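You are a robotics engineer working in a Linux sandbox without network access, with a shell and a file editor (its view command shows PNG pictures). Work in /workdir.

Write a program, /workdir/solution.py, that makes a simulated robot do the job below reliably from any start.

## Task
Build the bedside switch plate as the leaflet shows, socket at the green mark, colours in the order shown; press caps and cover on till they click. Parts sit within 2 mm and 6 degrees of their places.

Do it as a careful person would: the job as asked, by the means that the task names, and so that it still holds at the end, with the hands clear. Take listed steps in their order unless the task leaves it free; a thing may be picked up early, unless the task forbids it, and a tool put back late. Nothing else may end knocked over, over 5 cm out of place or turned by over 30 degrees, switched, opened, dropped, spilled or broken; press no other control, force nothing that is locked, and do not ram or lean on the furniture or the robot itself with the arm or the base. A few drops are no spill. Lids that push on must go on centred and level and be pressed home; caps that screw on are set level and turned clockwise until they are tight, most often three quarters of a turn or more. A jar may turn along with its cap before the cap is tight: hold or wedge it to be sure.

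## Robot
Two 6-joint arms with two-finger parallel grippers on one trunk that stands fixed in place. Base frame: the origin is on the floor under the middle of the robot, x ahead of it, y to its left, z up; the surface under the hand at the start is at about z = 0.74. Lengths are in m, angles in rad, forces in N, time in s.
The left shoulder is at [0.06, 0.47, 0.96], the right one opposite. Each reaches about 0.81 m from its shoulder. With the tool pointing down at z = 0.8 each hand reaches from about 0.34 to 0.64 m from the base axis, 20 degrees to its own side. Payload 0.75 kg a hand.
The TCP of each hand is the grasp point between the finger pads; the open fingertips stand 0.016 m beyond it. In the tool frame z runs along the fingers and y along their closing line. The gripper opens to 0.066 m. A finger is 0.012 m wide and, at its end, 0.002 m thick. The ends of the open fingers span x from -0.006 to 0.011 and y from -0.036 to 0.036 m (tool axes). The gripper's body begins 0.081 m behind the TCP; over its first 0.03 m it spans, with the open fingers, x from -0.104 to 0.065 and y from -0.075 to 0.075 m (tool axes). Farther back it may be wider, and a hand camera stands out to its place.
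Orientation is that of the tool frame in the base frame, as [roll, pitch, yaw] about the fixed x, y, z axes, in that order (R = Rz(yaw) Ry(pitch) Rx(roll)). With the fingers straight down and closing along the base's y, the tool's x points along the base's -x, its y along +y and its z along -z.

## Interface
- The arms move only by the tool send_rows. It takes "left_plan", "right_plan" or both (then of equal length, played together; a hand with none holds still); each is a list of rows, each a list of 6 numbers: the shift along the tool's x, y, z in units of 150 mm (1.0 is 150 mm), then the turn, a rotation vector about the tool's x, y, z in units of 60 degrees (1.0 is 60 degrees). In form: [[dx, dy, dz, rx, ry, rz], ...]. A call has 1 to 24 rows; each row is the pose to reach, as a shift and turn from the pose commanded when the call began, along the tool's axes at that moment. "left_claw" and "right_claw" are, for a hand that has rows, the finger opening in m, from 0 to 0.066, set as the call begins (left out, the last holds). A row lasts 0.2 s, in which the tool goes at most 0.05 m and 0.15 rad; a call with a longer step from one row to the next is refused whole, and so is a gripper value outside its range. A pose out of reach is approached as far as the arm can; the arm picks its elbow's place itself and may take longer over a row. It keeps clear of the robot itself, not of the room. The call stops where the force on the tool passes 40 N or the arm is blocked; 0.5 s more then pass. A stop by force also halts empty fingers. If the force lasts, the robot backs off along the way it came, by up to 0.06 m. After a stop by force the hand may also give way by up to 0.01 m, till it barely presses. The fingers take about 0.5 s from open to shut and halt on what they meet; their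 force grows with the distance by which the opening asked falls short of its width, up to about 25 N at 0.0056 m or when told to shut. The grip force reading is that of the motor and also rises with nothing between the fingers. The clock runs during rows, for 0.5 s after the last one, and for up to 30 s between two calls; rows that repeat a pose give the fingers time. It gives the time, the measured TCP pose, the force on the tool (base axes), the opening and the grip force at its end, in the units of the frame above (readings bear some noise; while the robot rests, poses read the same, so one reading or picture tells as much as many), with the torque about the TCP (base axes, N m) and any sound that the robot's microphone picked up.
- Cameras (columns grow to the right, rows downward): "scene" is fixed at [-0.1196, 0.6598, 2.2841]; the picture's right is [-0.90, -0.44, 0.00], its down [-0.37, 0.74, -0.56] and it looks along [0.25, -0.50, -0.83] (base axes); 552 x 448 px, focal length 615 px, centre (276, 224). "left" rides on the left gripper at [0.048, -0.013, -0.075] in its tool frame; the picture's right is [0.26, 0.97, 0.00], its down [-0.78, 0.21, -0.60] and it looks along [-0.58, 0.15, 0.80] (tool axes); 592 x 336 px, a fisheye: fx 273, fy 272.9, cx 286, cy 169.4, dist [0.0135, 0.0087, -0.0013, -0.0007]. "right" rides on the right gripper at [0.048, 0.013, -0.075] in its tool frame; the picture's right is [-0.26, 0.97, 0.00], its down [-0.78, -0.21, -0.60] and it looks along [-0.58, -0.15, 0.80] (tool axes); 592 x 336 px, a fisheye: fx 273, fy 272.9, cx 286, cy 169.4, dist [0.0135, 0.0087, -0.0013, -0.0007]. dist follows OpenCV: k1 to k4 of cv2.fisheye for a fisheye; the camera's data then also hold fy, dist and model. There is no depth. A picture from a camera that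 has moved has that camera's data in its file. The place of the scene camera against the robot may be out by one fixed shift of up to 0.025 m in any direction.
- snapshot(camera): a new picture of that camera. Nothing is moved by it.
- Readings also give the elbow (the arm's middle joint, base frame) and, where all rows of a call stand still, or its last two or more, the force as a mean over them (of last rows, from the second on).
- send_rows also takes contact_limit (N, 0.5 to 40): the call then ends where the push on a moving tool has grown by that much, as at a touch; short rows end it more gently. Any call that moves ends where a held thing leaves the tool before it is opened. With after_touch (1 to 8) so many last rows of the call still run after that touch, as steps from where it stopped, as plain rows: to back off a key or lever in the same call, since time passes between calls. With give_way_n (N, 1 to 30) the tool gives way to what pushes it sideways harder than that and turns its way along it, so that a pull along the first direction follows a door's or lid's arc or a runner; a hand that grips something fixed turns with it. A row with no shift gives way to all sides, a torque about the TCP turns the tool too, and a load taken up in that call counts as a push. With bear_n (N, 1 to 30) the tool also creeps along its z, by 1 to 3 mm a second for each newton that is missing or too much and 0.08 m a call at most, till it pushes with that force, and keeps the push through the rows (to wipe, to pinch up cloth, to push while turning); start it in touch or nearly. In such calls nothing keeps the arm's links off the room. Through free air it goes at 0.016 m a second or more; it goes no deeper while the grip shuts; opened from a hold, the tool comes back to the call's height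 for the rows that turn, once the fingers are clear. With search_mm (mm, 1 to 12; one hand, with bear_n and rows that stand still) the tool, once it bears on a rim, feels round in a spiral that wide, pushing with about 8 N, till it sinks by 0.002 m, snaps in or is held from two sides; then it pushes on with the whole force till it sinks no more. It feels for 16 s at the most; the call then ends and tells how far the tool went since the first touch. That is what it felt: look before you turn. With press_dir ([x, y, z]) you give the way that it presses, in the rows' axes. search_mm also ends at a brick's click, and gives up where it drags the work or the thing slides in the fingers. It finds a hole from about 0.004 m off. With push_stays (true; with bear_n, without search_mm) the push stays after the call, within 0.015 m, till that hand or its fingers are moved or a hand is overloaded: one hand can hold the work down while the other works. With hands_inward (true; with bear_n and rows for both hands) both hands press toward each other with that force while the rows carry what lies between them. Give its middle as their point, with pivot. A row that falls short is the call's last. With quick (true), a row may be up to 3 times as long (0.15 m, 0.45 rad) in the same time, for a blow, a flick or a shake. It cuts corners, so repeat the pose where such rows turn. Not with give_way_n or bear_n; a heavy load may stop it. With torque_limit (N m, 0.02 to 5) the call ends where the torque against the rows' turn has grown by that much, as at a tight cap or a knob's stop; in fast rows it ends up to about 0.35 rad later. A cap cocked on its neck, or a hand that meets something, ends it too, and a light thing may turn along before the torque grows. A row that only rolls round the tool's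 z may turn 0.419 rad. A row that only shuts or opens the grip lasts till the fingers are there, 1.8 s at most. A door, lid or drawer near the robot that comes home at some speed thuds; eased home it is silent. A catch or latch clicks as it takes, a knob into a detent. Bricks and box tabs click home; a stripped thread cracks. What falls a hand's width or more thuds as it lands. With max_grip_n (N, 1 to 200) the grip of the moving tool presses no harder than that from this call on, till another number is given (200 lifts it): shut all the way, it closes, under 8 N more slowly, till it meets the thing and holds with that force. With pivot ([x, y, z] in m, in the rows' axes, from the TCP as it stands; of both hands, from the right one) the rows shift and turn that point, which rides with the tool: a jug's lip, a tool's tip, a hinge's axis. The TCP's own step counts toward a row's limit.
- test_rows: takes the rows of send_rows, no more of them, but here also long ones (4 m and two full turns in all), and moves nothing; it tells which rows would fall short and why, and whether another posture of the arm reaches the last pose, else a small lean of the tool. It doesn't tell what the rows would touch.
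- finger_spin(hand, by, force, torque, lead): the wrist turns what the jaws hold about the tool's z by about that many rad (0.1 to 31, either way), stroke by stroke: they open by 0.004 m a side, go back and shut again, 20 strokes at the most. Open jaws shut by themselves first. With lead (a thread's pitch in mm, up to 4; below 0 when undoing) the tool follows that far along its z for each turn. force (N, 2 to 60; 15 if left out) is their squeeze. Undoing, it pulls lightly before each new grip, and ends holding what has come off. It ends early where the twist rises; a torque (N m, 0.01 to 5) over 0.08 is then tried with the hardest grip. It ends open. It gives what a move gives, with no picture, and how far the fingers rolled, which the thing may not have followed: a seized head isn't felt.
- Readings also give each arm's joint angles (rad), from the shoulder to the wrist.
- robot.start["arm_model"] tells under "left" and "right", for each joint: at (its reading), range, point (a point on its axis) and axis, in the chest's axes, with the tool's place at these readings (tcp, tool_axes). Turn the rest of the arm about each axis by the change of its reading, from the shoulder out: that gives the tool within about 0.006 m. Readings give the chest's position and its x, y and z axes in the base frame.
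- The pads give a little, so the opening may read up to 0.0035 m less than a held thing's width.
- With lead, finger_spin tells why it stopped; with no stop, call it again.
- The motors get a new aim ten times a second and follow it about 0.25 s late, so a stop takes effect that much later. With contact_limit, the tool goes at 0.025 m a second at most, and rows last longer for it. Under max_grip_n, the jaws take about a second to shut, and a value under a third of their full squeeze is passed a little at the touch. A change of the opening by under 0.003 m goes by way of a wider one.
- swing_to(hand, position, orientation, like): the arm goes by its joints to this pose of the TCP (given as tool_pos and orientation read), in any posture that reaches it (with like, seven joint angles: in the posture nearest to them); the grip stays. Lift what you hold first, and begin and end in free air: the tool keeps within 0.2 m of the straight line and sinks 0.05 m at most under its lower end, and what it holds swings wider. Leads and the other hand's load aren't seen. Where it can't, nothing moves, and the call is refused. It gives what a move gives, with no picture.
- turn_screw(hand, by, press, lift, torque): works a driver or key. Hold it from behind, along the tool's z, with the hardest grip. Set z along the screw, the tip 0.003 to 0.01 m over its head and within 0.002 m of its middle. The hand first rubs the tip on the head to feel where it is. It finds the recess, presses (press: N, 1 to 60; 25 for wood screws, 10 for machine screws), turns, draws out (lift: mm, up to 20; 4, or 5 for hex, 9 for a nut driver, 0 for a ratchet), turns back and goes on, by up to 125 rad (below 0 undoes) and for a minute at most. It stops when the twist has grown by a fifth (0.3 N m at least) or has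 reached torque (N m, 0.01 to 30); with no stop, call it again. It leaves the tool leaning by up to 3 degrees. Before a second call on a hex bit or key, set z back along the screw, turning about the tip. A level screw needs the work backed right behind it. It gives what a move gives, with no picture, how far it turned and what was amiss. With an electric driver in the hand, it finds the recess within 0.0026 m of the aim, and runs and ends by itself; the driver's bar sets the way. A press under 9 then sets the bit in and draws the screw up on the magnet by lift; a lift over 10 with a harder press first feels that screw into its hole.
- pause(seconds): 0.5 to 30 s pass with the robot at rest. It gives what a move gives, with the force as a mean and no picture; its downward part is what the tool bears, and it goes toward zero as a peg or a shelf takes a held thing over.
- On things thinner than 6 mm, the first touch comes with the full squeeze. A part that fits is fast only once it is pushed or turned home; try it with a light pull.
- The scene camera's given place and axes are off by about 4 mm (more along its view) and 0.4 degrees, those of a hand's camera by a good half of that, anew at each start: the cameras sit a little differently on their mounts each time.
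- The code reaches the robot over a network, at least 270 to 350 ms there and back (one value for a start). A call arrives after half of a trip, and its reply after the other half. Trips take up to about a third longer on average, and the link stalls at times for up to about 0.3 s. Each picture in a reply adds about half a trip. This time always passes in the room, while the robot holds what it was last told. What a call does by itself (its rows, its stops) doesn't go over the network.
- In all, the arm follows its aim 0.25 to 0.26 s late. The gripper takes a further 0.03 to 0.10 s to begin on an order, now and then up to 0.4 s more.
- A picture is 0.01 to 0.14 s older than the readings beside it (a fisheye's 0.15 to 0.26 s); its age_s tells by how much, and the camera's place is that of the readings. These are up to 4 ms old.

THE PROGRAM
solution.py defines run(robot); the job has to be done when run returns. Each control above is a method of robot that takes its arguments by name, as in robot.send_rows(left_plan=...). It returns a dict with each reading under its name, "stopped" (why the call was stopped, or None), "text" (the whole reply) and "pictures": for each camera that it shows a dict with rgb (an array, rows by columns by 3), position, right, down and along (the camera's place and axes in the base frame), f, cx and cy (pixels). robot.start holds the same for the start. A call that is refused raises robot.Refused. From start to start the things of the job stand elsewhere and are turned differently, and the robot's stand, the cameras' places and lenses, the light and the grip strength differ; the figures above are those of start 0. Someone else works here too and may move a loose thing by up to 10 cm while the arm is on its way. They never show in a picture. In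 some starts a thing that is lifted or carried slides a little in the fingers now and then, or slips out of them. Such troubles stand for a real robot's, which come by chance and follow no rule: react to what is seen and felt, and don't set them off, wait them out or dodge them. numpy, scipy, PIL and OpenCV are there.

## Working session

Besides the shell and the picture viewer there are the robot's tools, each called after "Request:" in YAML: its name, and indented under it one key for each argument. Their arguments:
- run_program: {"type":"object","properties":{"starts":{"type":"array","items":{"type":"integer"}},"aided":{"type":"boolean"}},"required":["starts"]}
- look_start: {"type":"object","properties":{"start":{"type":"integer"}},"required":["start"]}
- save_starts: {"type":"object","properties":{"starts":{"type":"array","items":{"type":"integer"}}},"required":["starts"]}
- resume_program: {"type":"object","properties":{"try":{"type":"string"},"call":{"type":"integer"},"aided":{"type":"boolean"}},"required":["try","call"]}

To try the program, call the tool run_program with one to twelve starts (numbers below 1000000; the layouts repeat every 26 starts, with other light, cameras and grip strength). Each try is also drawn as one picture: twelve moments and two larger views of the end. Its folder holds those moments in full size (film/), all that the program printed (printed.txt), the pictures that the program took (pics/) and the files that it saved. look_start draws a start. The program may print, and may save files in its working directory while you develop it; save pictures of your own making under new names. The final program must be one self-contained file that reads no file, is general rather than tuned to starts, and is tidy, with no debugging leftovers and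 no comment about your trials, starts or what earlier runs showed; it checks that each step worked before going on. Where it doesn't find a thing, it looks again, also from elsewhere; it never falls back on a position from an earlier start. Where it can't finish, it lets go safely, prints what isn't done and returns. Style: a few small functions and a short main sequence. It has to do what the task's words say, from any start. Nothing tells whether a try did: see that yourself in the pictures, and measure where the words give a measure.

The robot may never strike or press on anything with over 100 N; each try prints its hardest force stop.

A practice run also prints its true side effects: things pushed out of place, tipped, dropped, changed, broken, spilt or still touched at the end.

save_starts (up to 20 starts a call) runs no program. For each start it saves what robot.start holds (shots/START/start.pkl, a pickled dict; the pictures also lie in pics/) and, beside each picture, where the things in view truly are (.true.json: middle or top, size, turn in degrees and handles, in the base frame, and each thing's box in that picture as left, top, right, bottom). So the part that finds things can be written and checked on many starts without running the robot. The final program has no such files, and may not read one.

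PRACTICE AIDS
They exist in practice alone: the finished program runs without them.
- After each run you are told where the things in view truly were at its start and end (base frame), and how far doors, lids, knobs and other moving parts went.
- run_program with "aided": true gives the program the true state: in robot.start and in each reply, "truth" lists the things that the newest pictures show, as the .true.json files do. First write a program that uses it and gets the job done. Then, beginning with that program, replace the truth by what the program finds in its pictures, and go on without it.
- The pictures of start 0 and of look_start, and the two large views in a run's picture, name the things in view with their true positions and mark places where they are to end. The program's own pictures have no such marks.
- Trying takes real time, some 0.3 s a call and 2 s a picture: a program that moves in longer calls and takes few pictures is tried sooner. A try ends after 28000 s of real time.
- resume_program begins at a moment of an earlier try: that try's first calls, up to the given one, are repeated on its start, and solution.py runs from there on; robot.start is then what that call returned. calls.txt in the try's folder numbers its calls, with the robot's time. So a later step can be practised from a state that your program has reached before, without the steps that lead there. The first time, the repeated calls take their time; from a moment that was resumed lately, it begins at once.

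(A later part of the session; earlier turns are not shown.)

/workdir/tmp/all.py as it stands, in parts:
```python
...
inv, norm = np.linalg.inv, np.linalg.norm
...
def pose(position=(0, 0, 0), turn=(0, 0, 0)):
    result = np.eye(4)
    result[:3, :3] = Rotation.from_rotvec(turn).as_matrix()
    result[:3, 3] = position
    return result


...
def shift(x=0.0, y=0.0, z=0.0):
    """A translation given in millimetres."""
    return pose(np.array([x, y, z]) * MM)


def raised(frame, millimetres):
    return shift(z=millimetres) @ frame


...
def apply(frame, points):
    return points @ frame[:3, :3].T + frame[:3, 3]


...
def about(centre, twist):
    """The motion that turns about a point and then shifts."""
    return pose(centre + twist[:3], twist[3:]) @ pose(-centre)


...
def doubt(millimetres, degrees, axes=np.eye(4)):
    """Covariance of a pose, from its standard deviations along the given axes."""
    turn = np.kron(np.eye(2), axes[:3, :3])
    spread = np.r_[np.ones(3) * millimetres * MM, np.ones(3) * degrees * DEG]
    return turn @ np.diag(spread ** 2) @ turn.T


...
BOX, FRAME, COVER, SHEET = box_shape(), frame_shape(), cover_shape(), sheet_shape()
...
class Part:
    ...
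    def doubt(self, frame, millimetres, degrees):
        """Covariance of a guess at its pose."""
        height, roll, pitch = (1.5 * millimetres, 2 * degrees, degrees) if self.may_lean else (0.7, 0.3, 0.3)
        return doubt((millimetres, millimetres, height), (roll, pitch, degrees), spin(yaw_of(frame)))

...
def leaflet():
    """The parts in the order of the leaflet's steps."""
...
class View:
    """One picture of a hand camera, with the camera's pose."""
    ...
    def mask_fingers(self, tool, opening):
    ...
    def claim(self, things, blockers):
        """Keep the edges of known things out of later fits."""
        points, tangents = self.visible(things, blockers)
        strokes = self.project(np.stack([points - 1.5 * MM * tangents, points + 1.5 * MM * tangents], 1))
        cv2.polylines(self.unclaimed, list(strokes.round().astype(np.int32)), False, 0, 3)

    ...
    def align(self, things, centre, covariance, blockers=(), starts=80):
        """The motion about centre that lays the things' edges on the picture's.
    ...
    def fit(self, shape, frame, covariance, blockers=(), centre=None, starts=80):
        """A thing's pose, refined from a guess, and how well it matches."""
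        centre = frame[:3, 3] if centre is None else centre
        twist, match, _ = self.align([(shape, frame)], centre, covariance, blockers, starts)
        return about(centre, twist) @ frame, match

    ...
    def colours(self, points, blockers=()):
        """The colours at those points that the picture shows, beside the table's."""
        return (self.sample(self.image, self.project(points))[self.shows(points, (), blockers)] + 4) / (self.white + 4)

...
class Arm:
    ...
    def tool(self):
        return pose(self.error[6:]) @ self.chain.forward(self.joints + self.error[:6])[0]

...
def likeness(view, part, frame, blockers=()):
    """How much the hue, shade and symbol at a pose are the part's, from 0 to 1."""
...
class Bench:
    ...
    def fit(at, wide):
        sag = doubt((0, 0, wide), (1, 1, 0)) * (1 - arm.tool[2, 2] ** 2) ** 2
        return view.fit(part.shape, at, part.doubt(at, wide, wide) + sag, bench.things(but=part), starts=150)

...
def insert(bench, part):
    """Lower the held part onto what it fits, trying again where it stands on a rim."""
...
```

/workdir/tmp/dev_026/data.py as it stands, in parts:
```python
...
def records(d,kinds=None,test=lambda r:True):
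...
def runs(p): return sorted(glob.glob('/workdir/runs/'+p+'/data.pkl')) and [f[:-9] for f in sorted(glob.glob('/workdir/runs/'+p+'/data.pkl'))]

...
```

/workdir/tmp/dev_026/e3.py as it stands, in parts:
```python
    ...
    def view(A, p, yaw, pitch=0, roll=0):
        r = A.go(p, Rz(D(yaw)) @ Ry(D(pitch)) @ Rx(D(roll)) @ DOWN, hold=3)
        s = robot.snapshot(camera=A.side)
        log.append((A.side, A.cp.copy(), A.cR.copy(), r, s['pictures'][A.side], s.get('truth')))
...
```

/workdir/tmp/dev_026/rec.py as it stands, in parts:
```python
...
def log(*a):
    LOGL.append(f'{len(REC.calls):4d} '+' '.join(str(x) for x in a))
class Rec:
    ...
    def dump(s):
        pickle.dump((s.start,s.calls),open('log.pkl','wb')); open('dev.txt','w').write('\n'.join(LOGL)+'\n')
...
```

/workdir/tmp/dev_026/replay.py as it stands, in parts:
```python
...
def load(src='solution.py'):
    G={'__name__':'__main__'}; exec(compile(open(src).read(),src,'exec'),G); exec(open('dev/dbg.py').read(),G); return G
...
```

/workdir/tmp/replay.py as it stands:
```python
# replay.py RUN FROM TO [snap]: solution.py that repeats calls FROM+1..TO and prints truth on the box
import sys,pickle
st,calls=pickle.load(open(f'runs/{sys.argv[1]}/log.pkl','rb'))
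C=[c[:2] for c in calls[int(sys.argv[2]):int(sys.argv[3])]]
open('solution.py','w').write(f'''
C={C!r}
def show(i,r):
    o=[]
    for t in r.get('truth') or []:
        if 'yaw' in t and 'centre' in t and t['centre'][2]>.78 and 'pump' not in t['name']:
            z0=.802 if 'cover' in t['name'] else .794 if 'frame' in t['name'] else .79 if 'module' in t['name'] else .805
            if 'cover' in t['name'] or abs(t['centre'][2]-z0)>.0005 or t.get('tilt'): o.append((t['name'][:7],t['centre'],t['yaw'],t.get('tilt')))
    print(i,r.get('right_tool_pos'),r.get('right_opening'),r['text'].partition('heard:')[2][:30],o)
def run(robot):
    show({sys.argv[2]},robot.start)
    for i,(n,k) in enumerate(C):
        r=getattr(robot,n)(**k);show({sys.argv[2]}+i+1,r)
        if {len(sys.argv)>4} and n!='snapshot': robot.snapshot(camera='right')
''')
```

```bash
cd /workdir && cat runs/035_start243/dev.txt | cut -c1-250; python3 - <<'E'
import pickle
st,calls=pickle.load(open('runs/035_start243/log.pkl','rb'))
for r in [st]+[c[2] for c in calls[:3]]: print({k:r[k] for k in('left_tool_pos','left_orientation','left_joint angles','left_elbow','right_tool_pos','left_contact_force')})
E
grep -vE ' cal |SURVEY' runs/035_start238/dev.txt | awk '$1>=412 && $1<=445' | cut -c1-200; ls runs/035_start243/pics runs/035_start243/film
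```

```text
   3 TEXT ['stopped in row 9 (left hand): the arm was blocked; the commanded pose is now the measured one']
   3 TROUBLE the left arm stopped: stopped in row 9 (left hand): the arm was blocked; the commanded pose is now the measured one
{'left_tool_pos': [0.2857, -0.0475, 0.9723], 'left_orientation': [3.128, -0.005, -3.141], 'left_joint angles': [1.159, 1.021, 0.0, 0.187, 0.0, 1.95, 1.159], 'left_elbow': [0.175, 0.207, 1.0661], 'right_tool_pos': [0.2745, -0.3714, 1.0265], 'left_contact_force': [-0.5, -0.1, -0.6]}
{'left_tool_pos': [0.2858, -0.0474, 0.97], 'left_orientation': [3.124, -0.007, 3.141], 'left_joint angles': [1.159, 1.025, 0.0, 0.19, 0.0, 1.946, 1.159], 'left_elbow': [0.1753, 0.2071, 1.0649], 'right_tool_pos': [0.2744, -0.3712, 1.0266], 'left_contact_force': [-0.1, -0.8, -2.8]}
{'left_tool_pos': [0.2858, -0.0474, 0.97], 'left_orientation': [3.124, -0.007, 3.141], 'left_joint angles': [1.159, 1.025, 0.0, 0.19, 0.0, 1.946, 1.159], 'left_elbow': [0.1753, 0.2071, 1.0649], 'right_tool_pos': [0.2744, -0.3713, 1.0266], 'left_contact_force': [0.9, 0.3, -3.0]}
{'left_tool_pos': [0.2873, -0.0328, 0.9892], 'left_orientation': [3.108, -0.014, 3.142], 'left_joint angles': [1.147, 1.066, 0.0, 0.033, 0.0, 2.077, 1.145], 'left_elbow': [0.1801, 0.2039, 1.0532], 'right_tool_pos': [0.275, -0.3711, 1.0268], 'left_contact_force': [-3.5, 9.1, -3.9]}
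 412 move r [483.8 -192.9 851.6] miss [-0.4 -0.1 0.9 0.2 -0.2 -0.2] F [0 -0 -7] o18.0
 412 NOTE p9:1:0
 412 PICK blue rocker right [471 -551 740 0 -0 -100] z [-0.023 -0.138 -0.990] 43.6
 413 move r [473.2 -539.4 813.1] miss [0.8 -1.0 0.8 0.0 -0.1 0.4] F [-3 0 4] o66.0
 414 locate 0.81 [-2.1 -0.6 1.0 -0.1 0.0 -0.3]
 415 move r [472.3 -542.1 779.5] miss [1.4 -1.1 0.6 0.1 -0.1 0.1] F [2 0 6] o62.0
 416 locate 0.87 [-0.1 -0.1 -0.6 -0.1 0.0 0.1]
 417 move r [471.7 -544.7 759.0] miss [0.4 0.6 0.9 0.0 -0.2 -0.1] F [3 1 6] o62.0
 418 TROUBLE the fingers did not close on it
 418 NOTE recover
 420 move r [471.7 -545.1 793.3] miss [-0.3 0.7 -0.3 0.1 0.3 0.0] F [-0 0 -9] o8.0
 421 PICK blue rocker right [471 -549 740 -0 0 -100] z [-0.027 -0.136 -0.990] 43.6
 422 move r [473.2 -537.2 813.5] miss [0.5 0.7 -0.0 0.0 -0.2 -0.2] F [0 -0 -8] o66.0
 423 TROUBLE it is not where it was seen
 423 locate 0.25 [-5.3 -2.1 0.2 0.0 -0.0 11.5]
 423 NOTE recover
 425 move r [473.8 -535.0 849.2] miss [0.7 -0.3 0.1 0.0 0.2 -0.1] F [-0 -1 -9] o66.0
 427 move r [370.3 -505.8 921.6] miss [0.6 0.5 0.8 0.1 0.1 0.0] F [12 -0 -3] o66.0
 429 TEXT ['stopped in row 7 (right hand): the force on the tool passed its limit at 40 N (the readings are from after the stop); the commanded pose is now the measured one']
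 429 TROUBLE the right arm stopped: stopped in row 7 (right hand): the force on the tool passed its limit at 40 N (the readings are from after the stop); the commanded pose is now the measured one
 429 NOTE recover
 431 move r [378.1 -585.0 923.9] miss [0.0 0.0 0.0 0.0 0.0 0.0] F [5 -1 -6] o66.0
 433 move r [370.3 -505.8 921.6] miss [1.1 -0.8 -0.2 0.2 0.2 0.0] F [12 -2 -0] o66.0
 435 TEXT ['stopped in row 7 (right hand): the force on the tool passed its limit at 40 N (the readings are from after the stop); the commanded pose is now the measured one']
 435 TROUBLE the right arm stopped: stopped in row 7 (right hand): the force on the tool passed its limit at 40 N (the readings are from after the stop); the commanded pose is now the measured one
 435 NOTE recover
 437 move r [379.0 -584.1 924.8] miss [0.0 -0.0 -0.0 0.0 0.0 0.4] F [3 1 -5] o66.0
 439 move r [370.3 -505.8 921.6] miss [0.4 -0.5 -0.7 -0.1 0.1 -0.2] F [11 -2 -1] o66.0
 441 TEXT ['stopped in row 7 (right hand): the force on the tool passed its limit at 40 N (the readings are from after the stop); the commanded pose is now the measured one']
 441 TROUBLE the right arm stopped: stopped in row 7 (right hand): the force on the tool passed its limit at 40 N (the readings are from after the stop); the commanded pose is now the measured one
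 441 NOTE recover
 443 move r [379.0 -584.0 924.9] miss [-0.0 0.1 0.0 -0.0 -0.0 0.1] F [4 1 -6] o66.0
 445 move r [370.3 -505.8 921.6] miss [0.3 0.2 -0.2 -0.1 -0.0 -0.0] F [12 -2 -1] o66.0
runs/035_start243/film:
00_0s.png
01_0s.png
02_6s.png
03_6s.png
04_6s.png
05_6s.png
06_6s.png
07_6s.png
08_6s.png
09_6s.png
10_6s.png
11_6s.png

runs/035_start243/pics:
000_left.json
000_left.png
000_right.json
000_right.png
000_scene.json
000_scene.png
005_scene.json
005_scene.png
```

View /workdir/runs/035_start243/film.png

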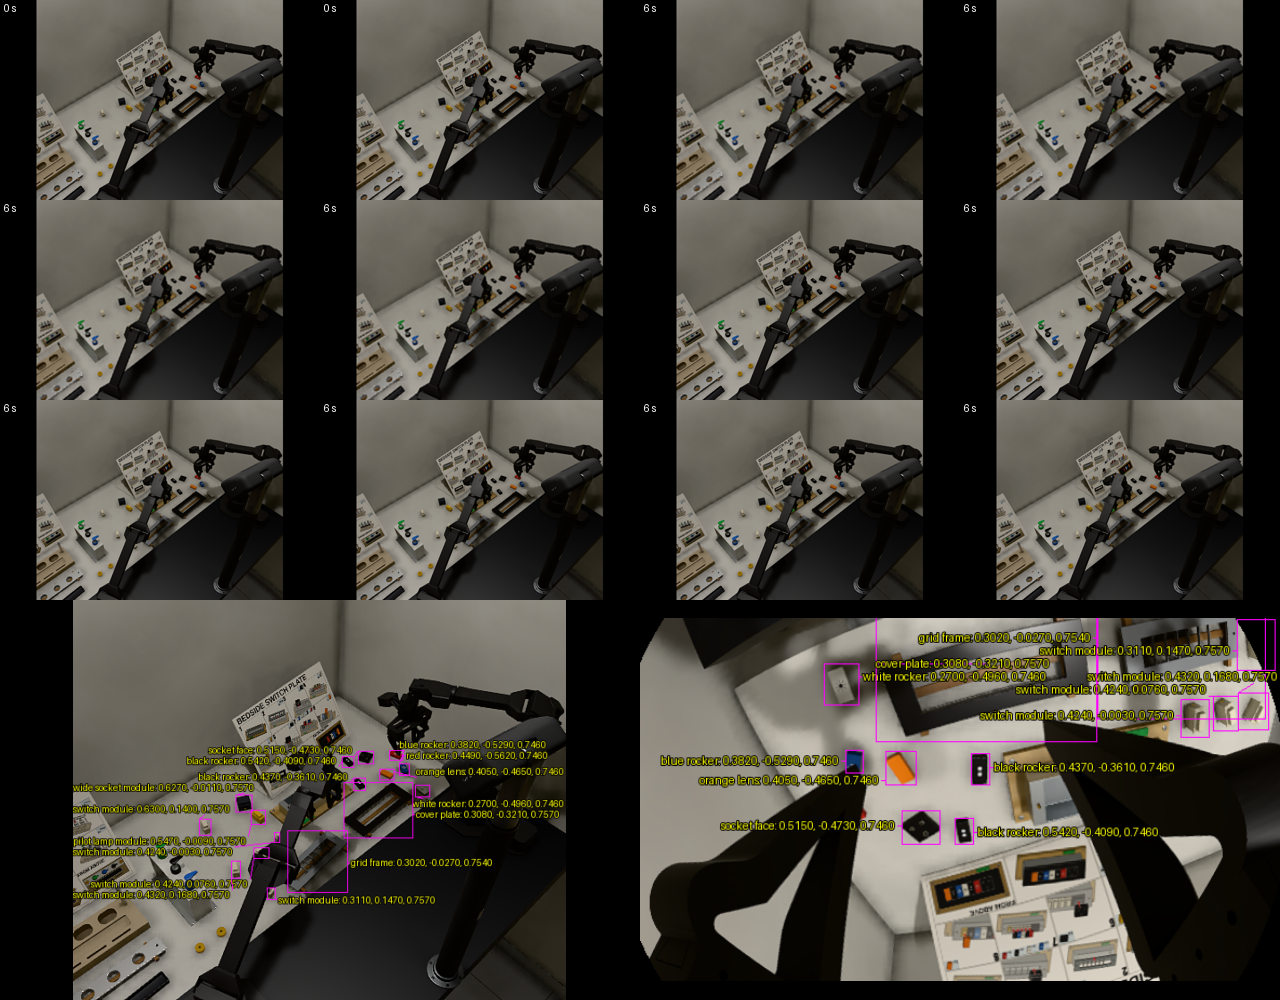

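```bash
cd /workdir && python3 tmp/c3.py 035_start246 533 580 all | cut -c1-170 | grep -v '^... cover[^|]*$' | head -42; python3 - <<'E'
import pickle,glob,numpy as np
L={}
for d in glob.glob('runs/0[0-3]*'):
    s=int(d.split('start')[1])
    if s in L: continue
    try: st,calls=pickle.load(open(f'{d}/log.pkl','rb'))
    except Exception: continue
    if st['t']<1: L[s]=st['left_joint angles']+st['left_tool_pos']+st['right_joint angles']+st['right_tool_pos']
A=np.array(list(L.values()));np.set_printoptions(precision=2,suppress=True,linewidth=200);print(len(A));print(A.min(0));print(A.max(0));print(np.sort(A[:,3])[:25])
E
```

```text
534 mv(122 -142 -17) miss(0 -0 -2) F[-1 -2 -10]
535 track 0.81 [0.3 0.2 0.5 0.0 -0.1 -0.0]
536 mv(-9 21 74) miss(0 -2 -4) F[-4 -2 3] | cover[1 -3 48] y0 t14
537 track 0.82 [0.0 -0.1 -0.5 0.2 -0.2 0.0] | cover[1 -3 48] y0 t14
538 mv(-9 21 57) miss(-0 -0 -4) F[5 3 4] | cover[0 -1 30] y-1 t14
539 track 0.84 [0.0 0.0 -0.1 0.0 0.0 -0.0] | cover[0 -2 30] y-1 t14
540 mv(-9 21 49) miss(-0 0 -2) F[-2 -2 4] | cover[0 -1 24] y-1 t14
541 track 0.82 [0.1 0.2 0.1 0.0 -0.0 0.1] | cover[0 -1 24] y-1 t14
542 mv(-9 21 38) miss(-1 2 3) F[6 4 8] | switc[33 -1 1] y0 t1 | blue [33 -1 1] y0 t1 | cover[0 0 20] y-1 t13
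543 mv(-14 29 41) miss(0 -0 1) F[-19 -13 2] | cover[-4 6 21] y-1 t12
544 mv(-14 29 42) miss(-0 -0 1) F[-13 -8 -4] | cover[-4 6 21] y-1 t12
546 mv(-13 24 75) miss(-2 -0 2) F[20 12 -4] | cover[-5 12 11] y-2 t16
547 mv(-12 -50 87) miss(0 -2 -0) F[14 10 -5] | cover[-5 12 11] y-2 t16
548 check_seated 0.68 [9.8 4.8 4.2 15.0 2.3 0.7] | cover[-5 12 11] y-2 t16
549 mv(134 -8 55) miss(0 1 2) F[2 2 6] | cover[-5 12 11] y-2 t16
551 mv(134 -8 20) miss(-0 -1 1) F[1 0 6] | cover[-5 12 11] y-2 t16
552 mv(111 -8 20) miss(0 -0 1) F[-16 -8 2] | cover[-11 14 10] y-2 t15
553 mv(134 -8 55) miss(0 0 -1) F[-2 0 -8] | cover[-11 14 10] y-2 t16
554 mv(-12 -50 87) miss(1 -0 2) F[-17 -12 -1] | cover[-11 14 10] y-2 t16
555 check_seated 0.74 [0.4 3.9 3.0 8.0 -0.1 0.3] | cover[-11 14 10] y-2 t16
556 mv(-14 -76 55) miss(-1 -1 -0) F[14 12 -4] | cover[-11 14 10] y-2 t16
558 mv(-14 -76 20) miss(1 -0 1) F[1 1 5] | cover[-11 14 10] y-2 t16
559 mv(-14 -56 20) miss(0 -0 1) F[-13 -9 2] | cover[-11 14 10] y-2 t16
560 mv(-14 -76 55) miss(-1 -0 -0) F[-0 1 -8] | cover[-11 14 10] y-2 t16
561 mv(-12 -50 87) miss(0 0 -1) F[-17 -12 -2] | cover[-11 14 10] y-2 t16
562 check_seated 0.66 [1.0 2.5 5.3 5.6 -0.2 0.2] | cover[-11 14 10] y-2 t16
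563 mv(-14 -75 55) miss(-0 2 -0) F[17 12 -3] | cover[-11 14 10] y-2 t16
565 mv(-14 -75 20) miss(0 1 1) F[3 3 5] | cover[-11 14 10] y-2 t16
566 mv(-14 -56 20) miss(-1 0 0) F[-17 -11 2] | cover[-11 14 10] y-2 t16
567 mv(-14 -75 55) miss(-0 -1 0) F[0 0 -8] | cover[-11 14 10] y-2 t16
568 mv(-12 -50 87) miss(1 -0 -0) F[-15 -10 -1] | cover[-11 14 10] y-2 t16
569 check_seated 0.70 [-13.2 3.0 4.3 6.3 -0.2 0.3] | cover[-11 14 10] y-2 t16
570 mv(-159 -7 54) miss(2 1 -2) F[-24 -18 1] | cover[-11 14 10] y-2 t16
572 mv(-159 -7 19) miss(-0 -1 0) F[7 5 5] | cover[-12 18 16] y1 t15
573 mv(-130 -7 19) miss(-10 -3 11) F[22 22 -4] | wide [-66 0 3] y0 t7 | pilot[78 0 4] y0 t8 | switc[-33 0 1] y0 t4 | socke[-64 0 3] y0 t7 | orang[78 2 3] y0 t8 | red r[-3
574 mv(-159 -7 54) miss(-2 0 6) F[-3 -2 -8]
575 mv(-12 -50 87) miss(-2 1 2) F[12 8 -4]
576 check_seated 0.81 [9.1 1.4 -1.5 -0.1 -0.1 -0.1]
577 mv(134 -8 55) miss(-0 -0 3) F[-4 0 2]
579 mv(134 -8 20) miss(-1 -1 1) F[4 1 5]
580 mv(108 -8 20) miss(1 1 0) F[-18 -7 2]
120
[-0.33 -0.07  0.    0.19 -0.    1.29 -0.33  0.29 -0.05  0.96 -0.12 -0.46  0.    1.4  -0.    1.35 -0.12  0.26 -0.5   1.  ]
[ 1.16  1.02  0.    1.8   0.    2.06  1.16  0.4   0.59  1.05  0.53  0.07  0.    2.16  0.    1.73  0.53  0.43 -0.32  1.11]
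[0.19 0.22 0.23 0.23 0.24 0.24 0.24 0.27 0.27 0.3  0.3  0.31 0.32 0.33 0.35 0.36 0.38 0.38 0.39 0.39 0.39 0.41 0.41 0.41 0.42]
```

```bash
cd /workdir && cat tmp/a2.py | head -30; cat dev/data.py | head -40; awk '$1>=520 && $1<=556' runs/035_start246/dev.txt | grep ' cal ' | cut -c1-150; python3 tmp/a2.py 035 1.3 full 246:541 246:548 246:555 246:576
```

```text
import sys;sys.path.insert(0,'dev')
from data import *
ims=[];sc=float(sys.argv[2]);crop=None if sys.argv[3]=='full' else (160,70,460,336)
for a in sys.argv[4:]:
    s,c=a.split(':');c=int(c)
    r=next(records(f'runs/{sys.argv[1]}_start{s}',None,lambda r:r.call>=c))
    ims.append(draw(r.view,[([(r.part.shape,r.result[0])],[])] if r.part else [],sc,crop,text=f'{r.view.n} {r.kind}',gamma=.5))
montage(ims,int(1500//ims[0].shape[1]))
# from data import *: program globals + records(run, kinds) with .view, .truth (pose of the part in my frame), .part
import sys;sys.path.insert(0,'/workdir/dev')
from replay import *
G=load(os.environ.get('SRC','solution.py'));globals().update({k:v for k,v in G.items() if k not in('__name__','log')})
from types import SimpleNamespace as NS
def records(d,kinds=None,test=lambda r:True):
    D=pickle.load(open(d+'/data.pkl','rb'));st,calls=pickle.load(open(d+'/log.pkl','rb'))
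    snaps=[c[2] for c in calls if c[0]=='snapshot']
    files=sorted((f for f in glob.glob(d+'/pics/*.png') if '/000_' not in f),key=lambda f:int(f.split('/')[-1].split('_')[0]))
    bx=[t['centre'][0]+.08 for r in [st]+snaps for t in r.get('truth') or [] if t['name']=='blue dispenser pump head']
    TB=pose((bx[0] if bx else .485,-.19,.74),(0,0,-np.pi/2))
    for i,(r,s,f) in enumerate(zip(D,snaps,files)):
        r=NS(**r);r.i=i;r.run=d.split('start')[-1]
        if r.kind=='extra' or kinds and r.kind not in kinds: continue
        P=leaflet()
        for p,(a,b) in zip(P,r.parts): p.pose,p.seated=a,b
        r.parts=P;r.part=P[r.part] if hasattr(r,'part') else None
        if not test(r): continue
        p=dict(s['pictures'][r.side]);p['rgb']=cv2.imread(f)[:,:,::-1];r.picture=p
        v=r.view=View(p,r.camera);v.mask_fingers(r.tool,r.opening);v.n=f'{r.run}:{r.call}'
        M=np.eye(4) if r.box is None else r.box@inv(TB)
        r.all=[];tl={}
        for t in s.get('truth') or []:
            q=[q for q in P if q.name in t['name']]
            if q and 'yaw' in t: r.all.append((q[0].name,M@pose(t['centre'],(0,0,t['yaw']*DEG))@pose((0,0,-q[0].shape.height/2))));tl[id(r.all[-1][1])]=t.get('tilt')
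        if r.part: r.truth=min([a for n,a in r.all if n==r.part.name],key=lambda a:norm(gap(a,r.prior)[:3]),default=None)
        if r.part: r.tilt=tl.get(id(r.truth))
        r.bench=Bench.__new__(Bench);r.bench.parts=P;r.bench.box=r.box;r.bench.fixed=[(BOX,r.box)]
        yield r
def runs(p): return sorted(glob.glob('/workdir/runs/'+p+'/data.pkl')) and [f[:-9] for f in sorted(glob.glob('/workdir/runs/'+p+'/data.pkl'))]

def holds(d):
    seqs=[];last=None
    for r in records(d,('track','locate')):
        if r.kind=='track':
            if last!='track': seqs.append([])
            seqs[-1].append(r)
        last=r.kind
    return seqs
 520 cal right 0.84 [-0.2 -0.5 0.1 -0.2 0.1 -0.0] [-32 1 -16 63 47 -35 -6 14 -2]
 529 cal right 0.84 [-1.6 -2.8 1.5 0.1 -0.1 0.0] [-28 -1 -5 65 35 -33 -5 10 2]
 531 cal right 0.80 [-1.0 0.2 0.3 0.1 -0.1 0.1] [-27 -1 -2 68 31 -36 -6 10 2]
 535 cal right 0.86 [0.3 0.4 -1.1 -0.0 -0.1 -0.1] [-27 -2 -3 67 31 -34 -6 10 1]
 537 cal right 0.00 [0.0 0.0 0.0 0.0 0.0 0.0] [-27 -2 -3 67 31 -34 -6 10 1]
 539 cal right 0.00 [0.0 0.0 0.0 0.0 0.0 0.0] [-27 -2 -3 67 31 -34 -6 10 1]
 541 cal right 0.00 [0.0 0.0 0.0 0.0 0.0 0.0] [-27 -2 -3 67 31 -34 -6 10 1]
 548 cal right 0.87 [0.1 1.6 1.2 0.2 -0.1 -0.1] [-26 -3 -4 70 30 -31 -6 11 1]
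 550 cal right 0.80 [0.7 -2.0 -2.0 -0.1 -0.2 0.2] [-27 -0 -6 66 26 -34 -6 10 0]
 555 cal right 0.86 [-1.4 1.3 2.3 0.2 0.0 -0.1] [-26 -1 -9 70 29 -32 -7 10 1]
```

View /workdir/tmp/a.png

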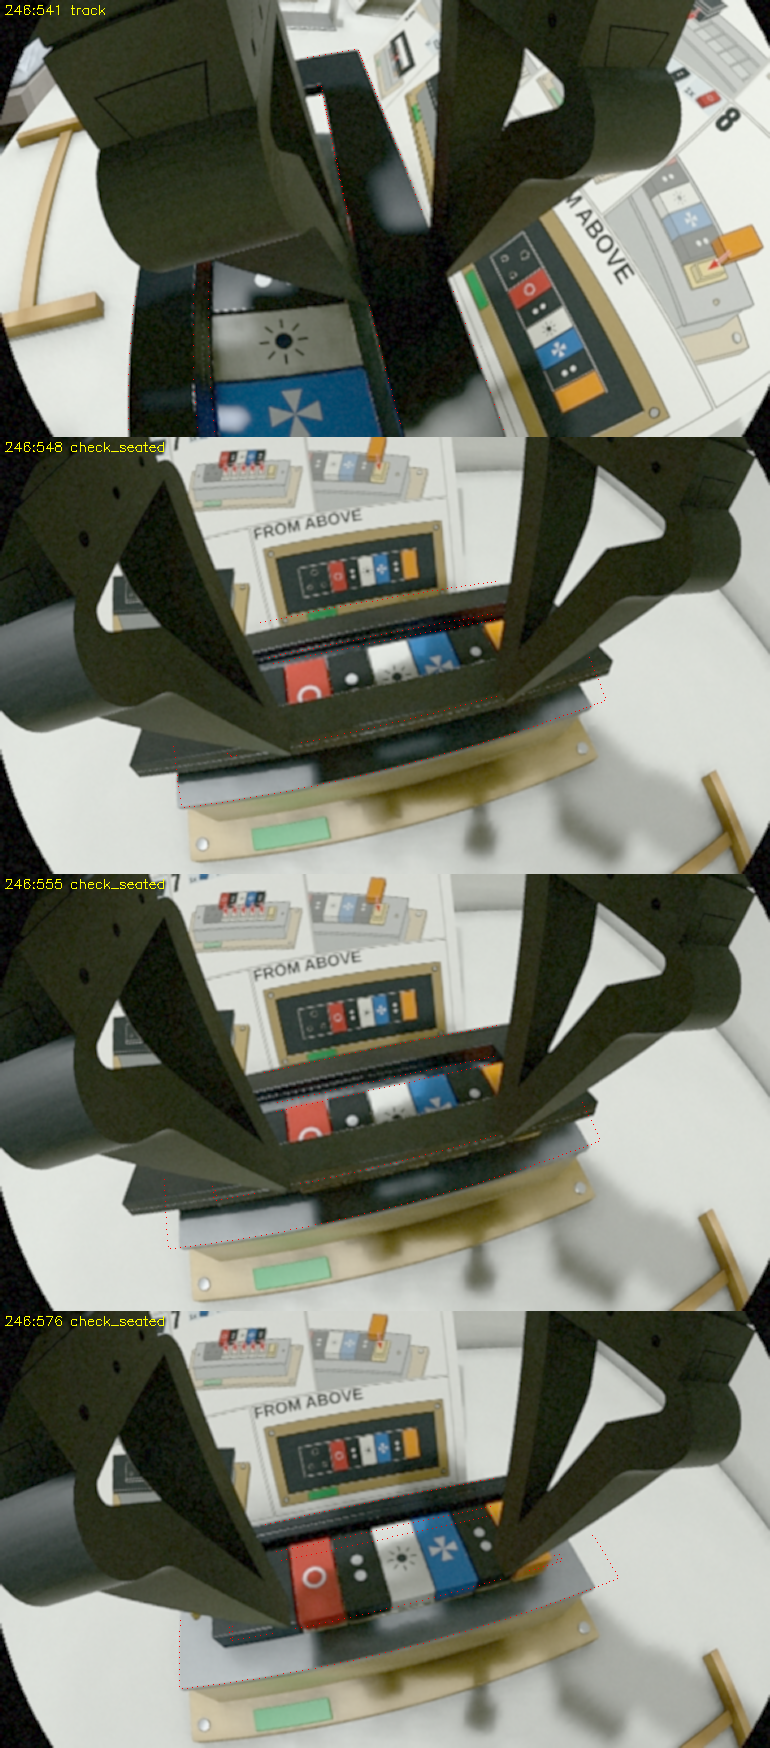

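```bash
cd /workdir && cat > tmp/m7.py <<'E'
import sys;sys.path.insert(0,'dev')
from data import *
A=[];B=[]
for d in runs('029*')+runs('030*')+runs('035*'):
    R=[r for r in records(d,('track',),lambda r:r.part.shape is COVER and r.result[0][2,3]>.8)][:3]
    o=[]
    for r in R:
        if r.truth is None: continue
        caps=[(p.shape,p.pose) for p in r.parts if p.seated and p.clicks]
        c=r.result[0];mid=lambda f:apply(inv(r.box),apply(f,np.array([0,0,.005])))*1e3
        tw,m,inf=r.view.align(caps+[(BOX,r.box)],r.tool[:3,3],doubt(2,.25),[(COVER,r.prior)])
        e0=mid(c)-mid(r.truth);e1=mid(inv(about(r.tool[:3,3],tw))@c)-mid(r.truth)
        o.append('%s>%s m%.2f'%(e0.round().astype(int),e1.round().astype(int),m))
    if o: A.append(e0);B.append(e1)
    if o and (abs(e0).max()>2.4 or abs(e1).max()>1.4 or m<.6): print(d[-3:],*o)
for X in A,B: print(np.mean(X,0).round(1),np.std(X,0).round(1),len(X))
E
export SRC=tmp/all.py OMP_NUM_THREADS=1; timeout 550 python3 tmp/m7.py | cut -c1-160 | head -30
```

```text
200 [ 3  1 -1]>[2 0 0] m0.72 [ 2  1 -1]>[2 0 1] m0.75 [ 2  1 -1]>[2 0 0] m0.76
201 [1 2 0]>[ 1  0 -1] m0.68 [2 1 0]>[ 2 -1 -1] m0.76 [1 1 0]>[ 2 -1 -1] m0.79
202 [2 0 0]>[ 2  1 -1] m0.68 [2 0 0]>[2 0 0] m0.75 [2 0 0]>[ 2  0 -1] m0.72
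203 [2 0 1]>[2 0 0] m0.69 [3 0 0]>[ 3  0 -1] m0.68 [ 2 -1  0]>[ 2  0 -1] m0.75
205 [2 0 1]>[ 2  0 -1] m0.67 [ 3 -1  0]>[3 0 0] m0.76 [2 0 0]>[2 1 0] m0.83
209 [3 1 0]>[2 0 0] m0.68 [2 1 0]>[2 0 0] m0.79 [2 2 0]>[ 2  0 -1] m0.80
211 [ 2  0 -1]>[ 1  1 -2] m0.66 [1 0 0]>[ 1  1 -1] m0.67 [ 2 -1  0]>[2 0 0] m0.66
212 [2 1 0]>[ 2  0 -1] m0.66 [2 1 0]>[2 0 0] m0.79 [2 1 0]>[2 0 0] m0.82
214 [ 3  0 -1]>[ 3 -1  0] m0.66 [ 2  0 -1]>[ 2 -1  0] m0.68 [ 3  0 -1]>[ 3 -1  0] m0.74
215 [ 3  0 -1]>[ 2  0 -1] m0.63 [3 1 0]>[1 0 0] m0.71 [ 3  1 -1]>[ 1  0 -1] m0.80
217 [ 2 -1  0]>[ 2  0 -1] m0.67 [3 0 0]>[ 2  0 -1] m0.66 [ 3 -1  0]>[ 2  0 -1] m0.71
218 [2 0 1]>[2 0 0] m0.72 [2 1 1]>[2 1 0] m0.80 [2 0 1]>[2 0 0] m0.80
219 [ 2  0 -1]>[2 0 0] m0.69 [ 1  0 -1]>[2 0 1] m0.71 [ 1  0 -1]>[2 0 1] m0.78
220 [ 5 -1  1]>[2 0 0] m0.69 [4 0 0]>[2 1 0] m0.67 [ 4 -1  0]>[2 0 0] m0.72
234 [ 3  2 -1]>[ 2  1 -1] m0.71 [ 3  2 -1]>[ 2  1 -1] m0.80 [ 3  2 -1]>[3 1 0] m0.84
235 [3 2 0]>[2 1 0] m0.72 [3 1 0]>[ 2  1 -1] m0.80 [3 2 0]>[2 1 0] m0.76
237 [1 0 0]>[2 0 0] m0.72 [1 0 0]>[2 0 0] m0.74 [2 0 0]>[2 0 0] m0.76
245 [2 1 0]>[2 1 1] m0.74 [3 1 0]>[2 1 1] m0.82 [3 0 0]>[2 0 1] m0.81
246 [ 4 -1  0]>[3 0 0] m0.81 [4 0 0]>[3 1 0] m0.79 [4 0 1]>[3 1 0] m0.80
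248 [ 2  2 -1]>[2 0 0] m0.61 [ 2  1 -1]>[ 1  0 -1] m0.80 [ 2  2 -1]>[2 0 0] m0.79
255 [ 3 -1  1]>[2 0 1] m0.73 [3 0 0]>[3 0 0] m0.80 [2 0 0]>[2 1 0] m0.78
258 [2 0 0]>[ 1 -1 -1] m0.70 [2 0 0]>[ 2 -1 -2] m0.81 [2 1 0]>[ 2  0 -1] m0.82
[ 2.2  0.4 -0.1] [0.8 0.8 0.6] 33
[ 1.7  0.3 -0.4] [0.6 0.5 0.5] 33
```

```bash
cd /workdir && cat > tmp/m8.py <<'E'
import sys;sys.path.insert(0,'dev')
from data import *
import os
if not os.path.exists('tmp/insp.pkl'):
    X=[]
    for d in sum((runs(p) for p in('02[3-9]*','030*','035*')),[]):
        last=None
        for r in records(d,('check_seated',),lambda r:r.part.shape is COVER):
            if r.truth is None and not d.endswith('246'): continue
            if abs((inv(r.box)@r.tool)[1,0])<.9: continue
            key=None if r.truth is None else tuple((r.truth[:3,3]*500).round())
            if key and key==last: continue
            last=key
            X.append((d.split('/')[-1].replace('_start',':')+':%d'%r.call,r.picture,r.camera,r.tool,r.opening,r.box,r.truth,r.tilt))
    pickle.dump(X,open('tmp/insp.pkl','wb'))
X=pickle.load(open('tmp/insp.pkl','rb'));print(len(X))
P=leaflet();part=P[-1];out=[]
for n,pic,cam,tool,op,box,truth,tilt in X[int(sys.argv[1])::2]:
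    view=View(pic,cam);view.mask_fingers(tool,op);seat=box@part.seat
    caps=[(p.shape,box@p.seat) for p in P[8:15]];below=[(COVER,raised(seat,-1))]
    view.camera=inv(about(seat[:3,3],view.align(caps,seat[:3,3],doubt(1.5,.3),below)[0]))@view.camera
    view.claim(caps,below)
    res={}
    for cl in(0,1):
        if cl: view.claim([(BOX,box),(FRAME,box@P[0].seat)],[(COVER,seat@shift(0,4,0))]+caps)
        fits=[view.fit(COVER,seat,doubt((3,3,1),(.3,.2,1),seat),caps)]
        fits+=[view.fit(COVER,seat@shift(6*x,7*y,8)@pose(turn=(-.23*y,.05*x,0)),doubt((w,w,2),(w,.5,1),seat),caps) for x,y,w in product((-1,0,1),(-1,0,1),(2,5))]
        fits+=[view.fit(COVER,seat@shift(10*x,13*y,10)@pose(turn=(-.27*y,.02*x,0)),doubt((4,3,2),(2,1,1.5),seat),caps) for x,y in product((-1,0,1),(-1,1))]
        res[cl]=[(inv(seat)@f,m,likeness(view,part,f),np.percentile(view.colours(apply(f,np.array([(x,y,.01) for x in np.linspace(-.11,.11,23) for y in(-.042,-.038,-.03,.03,.038,.042)])),caps).max(1),[25,50,75,90])) for f,m in fits]
    out.append((n,None if truth is None else apply(inv(seat)@truth,np.array([0,0,.005])),tilt,res))
pickle.dump(out,open('tmp/insp%s.pkl'%sys.argv[1],'wb'))
E
export SRC=tmp/all.py OMP_NUM_THREADS=1; rm -f tmp/insp.pkl; (timeout 570 python3 tmp/m8.py 0 & sleep 100; timeout 470 python3 tmp/m8.py 1; wait)
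cat > tmp/m9.py <<'E'
import pickle,numpy as np
O=pickle.load(open('tmp/insp0.pkl','rb'))+pickle.load(open('tmp/insp1.pkl','rb'))
c=lambda f:((f[:3,3]+f[:3,2]*.005)*1e3-(0,0,5))
S=lambda r:'%s r%d m%.2f l%.2f c%s'%(c(r[0]).round().astype(int),np.degrees(r[0][2,1]),r[1],r[2],(r[3]*100).astype(int))
V={'cur':lambda res:max(res[0][:19],key=lambda r:r[1]),'more':lambda res:max(res[0],key=lambda r:r[1]),'claim':lambda res:max(res[1][:19],key=lambda r:r[1]),'claim+more':lambda res:max(res[1],key=lambda r:r[1])}
for k,f in V.items():
    print('--',k)
    for n,t,tilt,res in sorted(O,key=lambda o:o[0]):
        r=f(res)
        if t is None or abs(t[1])>.03:
            if n.endswith('576'): print(n,'away',S(r))
        elif np.abs(c(r[0])-(t*1e3-(0,0,5))).max()>3.5: print(n,(t*1e3-(0,0,5)).round().astype(int),tilt,'|',S(r))
E
python3 tmp/m9.py | cut -c1-150 | head -60
```

```text
94
94
-- cur
023:94:547 [20  0  6] 4 | [16  2  4] r1 m0.85 l0.76 c[10 12 13 22]
029:210:543 [0 0 1] 0 | [4 0 1] r0 m0.85 l0.98 c[10 12 14 21]
035:245:500 [-2  1  1] 0 | [ 3 -1  4] r0 m0.81 l0.98 c[11 13 15 23]
035:246:548 [-5 12 11] 16 | [10  4  4] r14 m0.68 l1.00 c[ 5 11 40 70]
035:246:555 [-11  14  10] 16 | [0 3 3] r7 m0.74 l0.99 c[ 5 11 14 69]
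035:246:576 away [ 9  1 -2] r0 m0.81 l0.97 c[ 6 14 47 86]
-- more
023:94:547 [20  0  6] 4 | [16  2  4] r1 m0.85 l0.76 c[10 12 13 22]
029:210:543 [0 0 1] 0 | [4 0 1] r0 m0.85 l0.98 c[10 12 14 21]
035:245:500 [-2  1  1] 0 | [ 3 -1  4] r0 m0.81 l0.98 c[11 13 15 23]
035:246:548 [-5 12 11] 16 | [10  4  4] r14 m0.68 l1.00 c[ 5 11 40 70]
035:246:555 [-11  14  10] 16 | [0 3 3] r7 m0.74 l0.99 c[ 5 11 14 69]
035:246:576 away [ 9  1 -2] r0 m0.81 l0.97 c[ 6 14 47 86]
-- claim
023:92:543 [ 8 -1  8] 5 | [5 1 3] r7 m0.74 l1.00 c[ 5  7 12 36]
023:94:547 [20  0  6] 4 | [16  2  4] r1 m0.84 l0.76 c[10 12 13 22]
029:210:543 [0 0 1] 0 | [4 0 1] r0 m0.83 l0.98 c[10 12 14 21]
035:245:500 [-2  1  1] 0 | [ 3 -1  4] r0 m0.79 l0.98 c[11 13 15 23]
035:246:555 [-11  14  10] 16 | [0 3 3] r7 m0.74 l0.98 c[ 5 11 14 69]
035:246:576 away [ 9  1 -2] r0 m0.80 l0.97 c[ 6 14 47 86]
-- claim+more
023:92:543 [ 8 -1  8] 5 | [5 1 3] r7 m0.74 l1.00 c[ 5  7 12 36]
023:94:547 [20  0  6] 4 | [16  2  4] r1 m0.84 l0.76 c[10 12 13 22]
029:210:543 [0 0 1] 0 | [4 0 1] r0 m0.83 l0.98 c[10 12 14 21]
035:245:500 [-2  1  1] 0 | [ 3 -1  4] r0 m0.79 l0.98 c[11 13 15 23]
035:246:555 [-11  14  10] 16 | [0 3 3] r7 m0.74 l0.98 c[ 5 11 14 69]
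035:246:576 away [ 9  1 -2] r0 m0.80 l0.97 c[ 6 14 47 86]
```

```bash
cd /workdir && cat >> tmp/m9.py <<'E'
print(np.sort([int(100*V['more'](res)[3][3]) for n,t,tilt,res in O])[-25:])
for n,t,tilt,res in O:
    if n in('035:246:548','035:246:555'):
        for cl in(0,1): print(n,cl,[S(r) for r in sorted(res[cl],key=lambda r:np.abs(c(r[0])-t*1e3+(0,0,5)).max())[:2]])
E
sed -i "s/^V=.*/V={'cur':lambda res:max(res[0][:19],key=lambda r:r[1]-.3*r[3][3]),'more':lambda res:max(res[0],key=lambda r:r[1]-.3*r[3][3]),'claim':lambda res:max(res[1],key=lambda r:r[1]-.3*r[3][3])}/" tmp/m9.py; python3 tmp/m9.py | cut -c1-150 | head -60
```

```text
-- cur
023:94:547 [20  0  6] 4 | [16  2  4] r1 m0.85 l0.76 c[10 12 13 22]
029:210:543 [0 0 1] 0 | [4 0 1] r0 m0.85 l0.98 c[10 12 14 21]
035:245:500 [-2  1  1] 0 | [ 3 -1  4] r0 m0.81 l0.98 c[11 13 15 23]
035:246:555 [-11  14  10] 16 | [-12  17   5] r-15 m0.67 l1.00 c[ 8 11 12 13]
035:246:576 away [ 9  1 -2] r0 m0.81 l0.97 c[ 6 14 47 86]
-- more
023:94:547 [20  0  6] 4 | [16  2  4] r1 m0.85 l0.76 c[10 12 13 22]
029:210:543 [0 0 1] 0 | [4 0 1] r0 m0.85 l0.98 c[10 12 14 21]
035:245:500 [-2  1  1] 0 | [ 3 -1  4] r0 m0.81 l0.98 c[11 13 15 23]
035:246:576 away [ 9  1 -2] r0 m0.81 l0.97 c[ 6 14 47 86]
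-- claim
023:92:543 [ 8 -1  8] 5 | [5 1 3] r7 m0.74 l1.00 c[ 5  7 12 36]
023:94:547 [20  0  6] 4 | [16  2  4] r1 m0.84 l0.76 c[10 12 13 22]
029:201:565 [-5 -4 11] 13 | [ 1 -2  7] r16 m0.71 l1.00 c[ 6 11 30 64]
029:210:543 [0 0 1] 0 | [4 0 1] r0 m0.83 l0.98 c[10 12 14 21]
035:245:500 [-2  1  1] 0 | [ 3 -1  4] r0 m0.79 l0.98 c[11 13 15 23]
035:246:576 away [ 9  1 -2] r0 m0.80 l0.97 c[ 6 14 47 86]
[23 23 23 23 24 24 26 36 50 54 55 56 56 60 61 61 61 62 63 64 65 65 67 69
 86]
035:246:555 0 ['[-9 15  8] r-15 m0.67 l1.00 c[ 8 11 12 13]', '[-13  16   7] r-15 m0.68 l1.00 c[ 8 11 12 13]']
035:246:555 1 ['[-9 15  8] r-15 m0.67 l1.00 c[ 8 11 12 13]', '[-13  16   7] r-15 m0.68 l1.00 c[ 8 11 12 13]']
035:246:548 0 ['[-6 11  9] r-13 m0.67 l1.00 c[ 8 11 12 13]', '[-5 11  9] r-12 m0.68 l1.00 c[ 8 11 12 13]']
035:246:548 1 ['[-6 11  9] r-13 m0.67 l1.00 c[ 8 11 12 13]', '[-5 11  9] r-12 m0.68 l1.00 c[ 8 11 12 13]']
```

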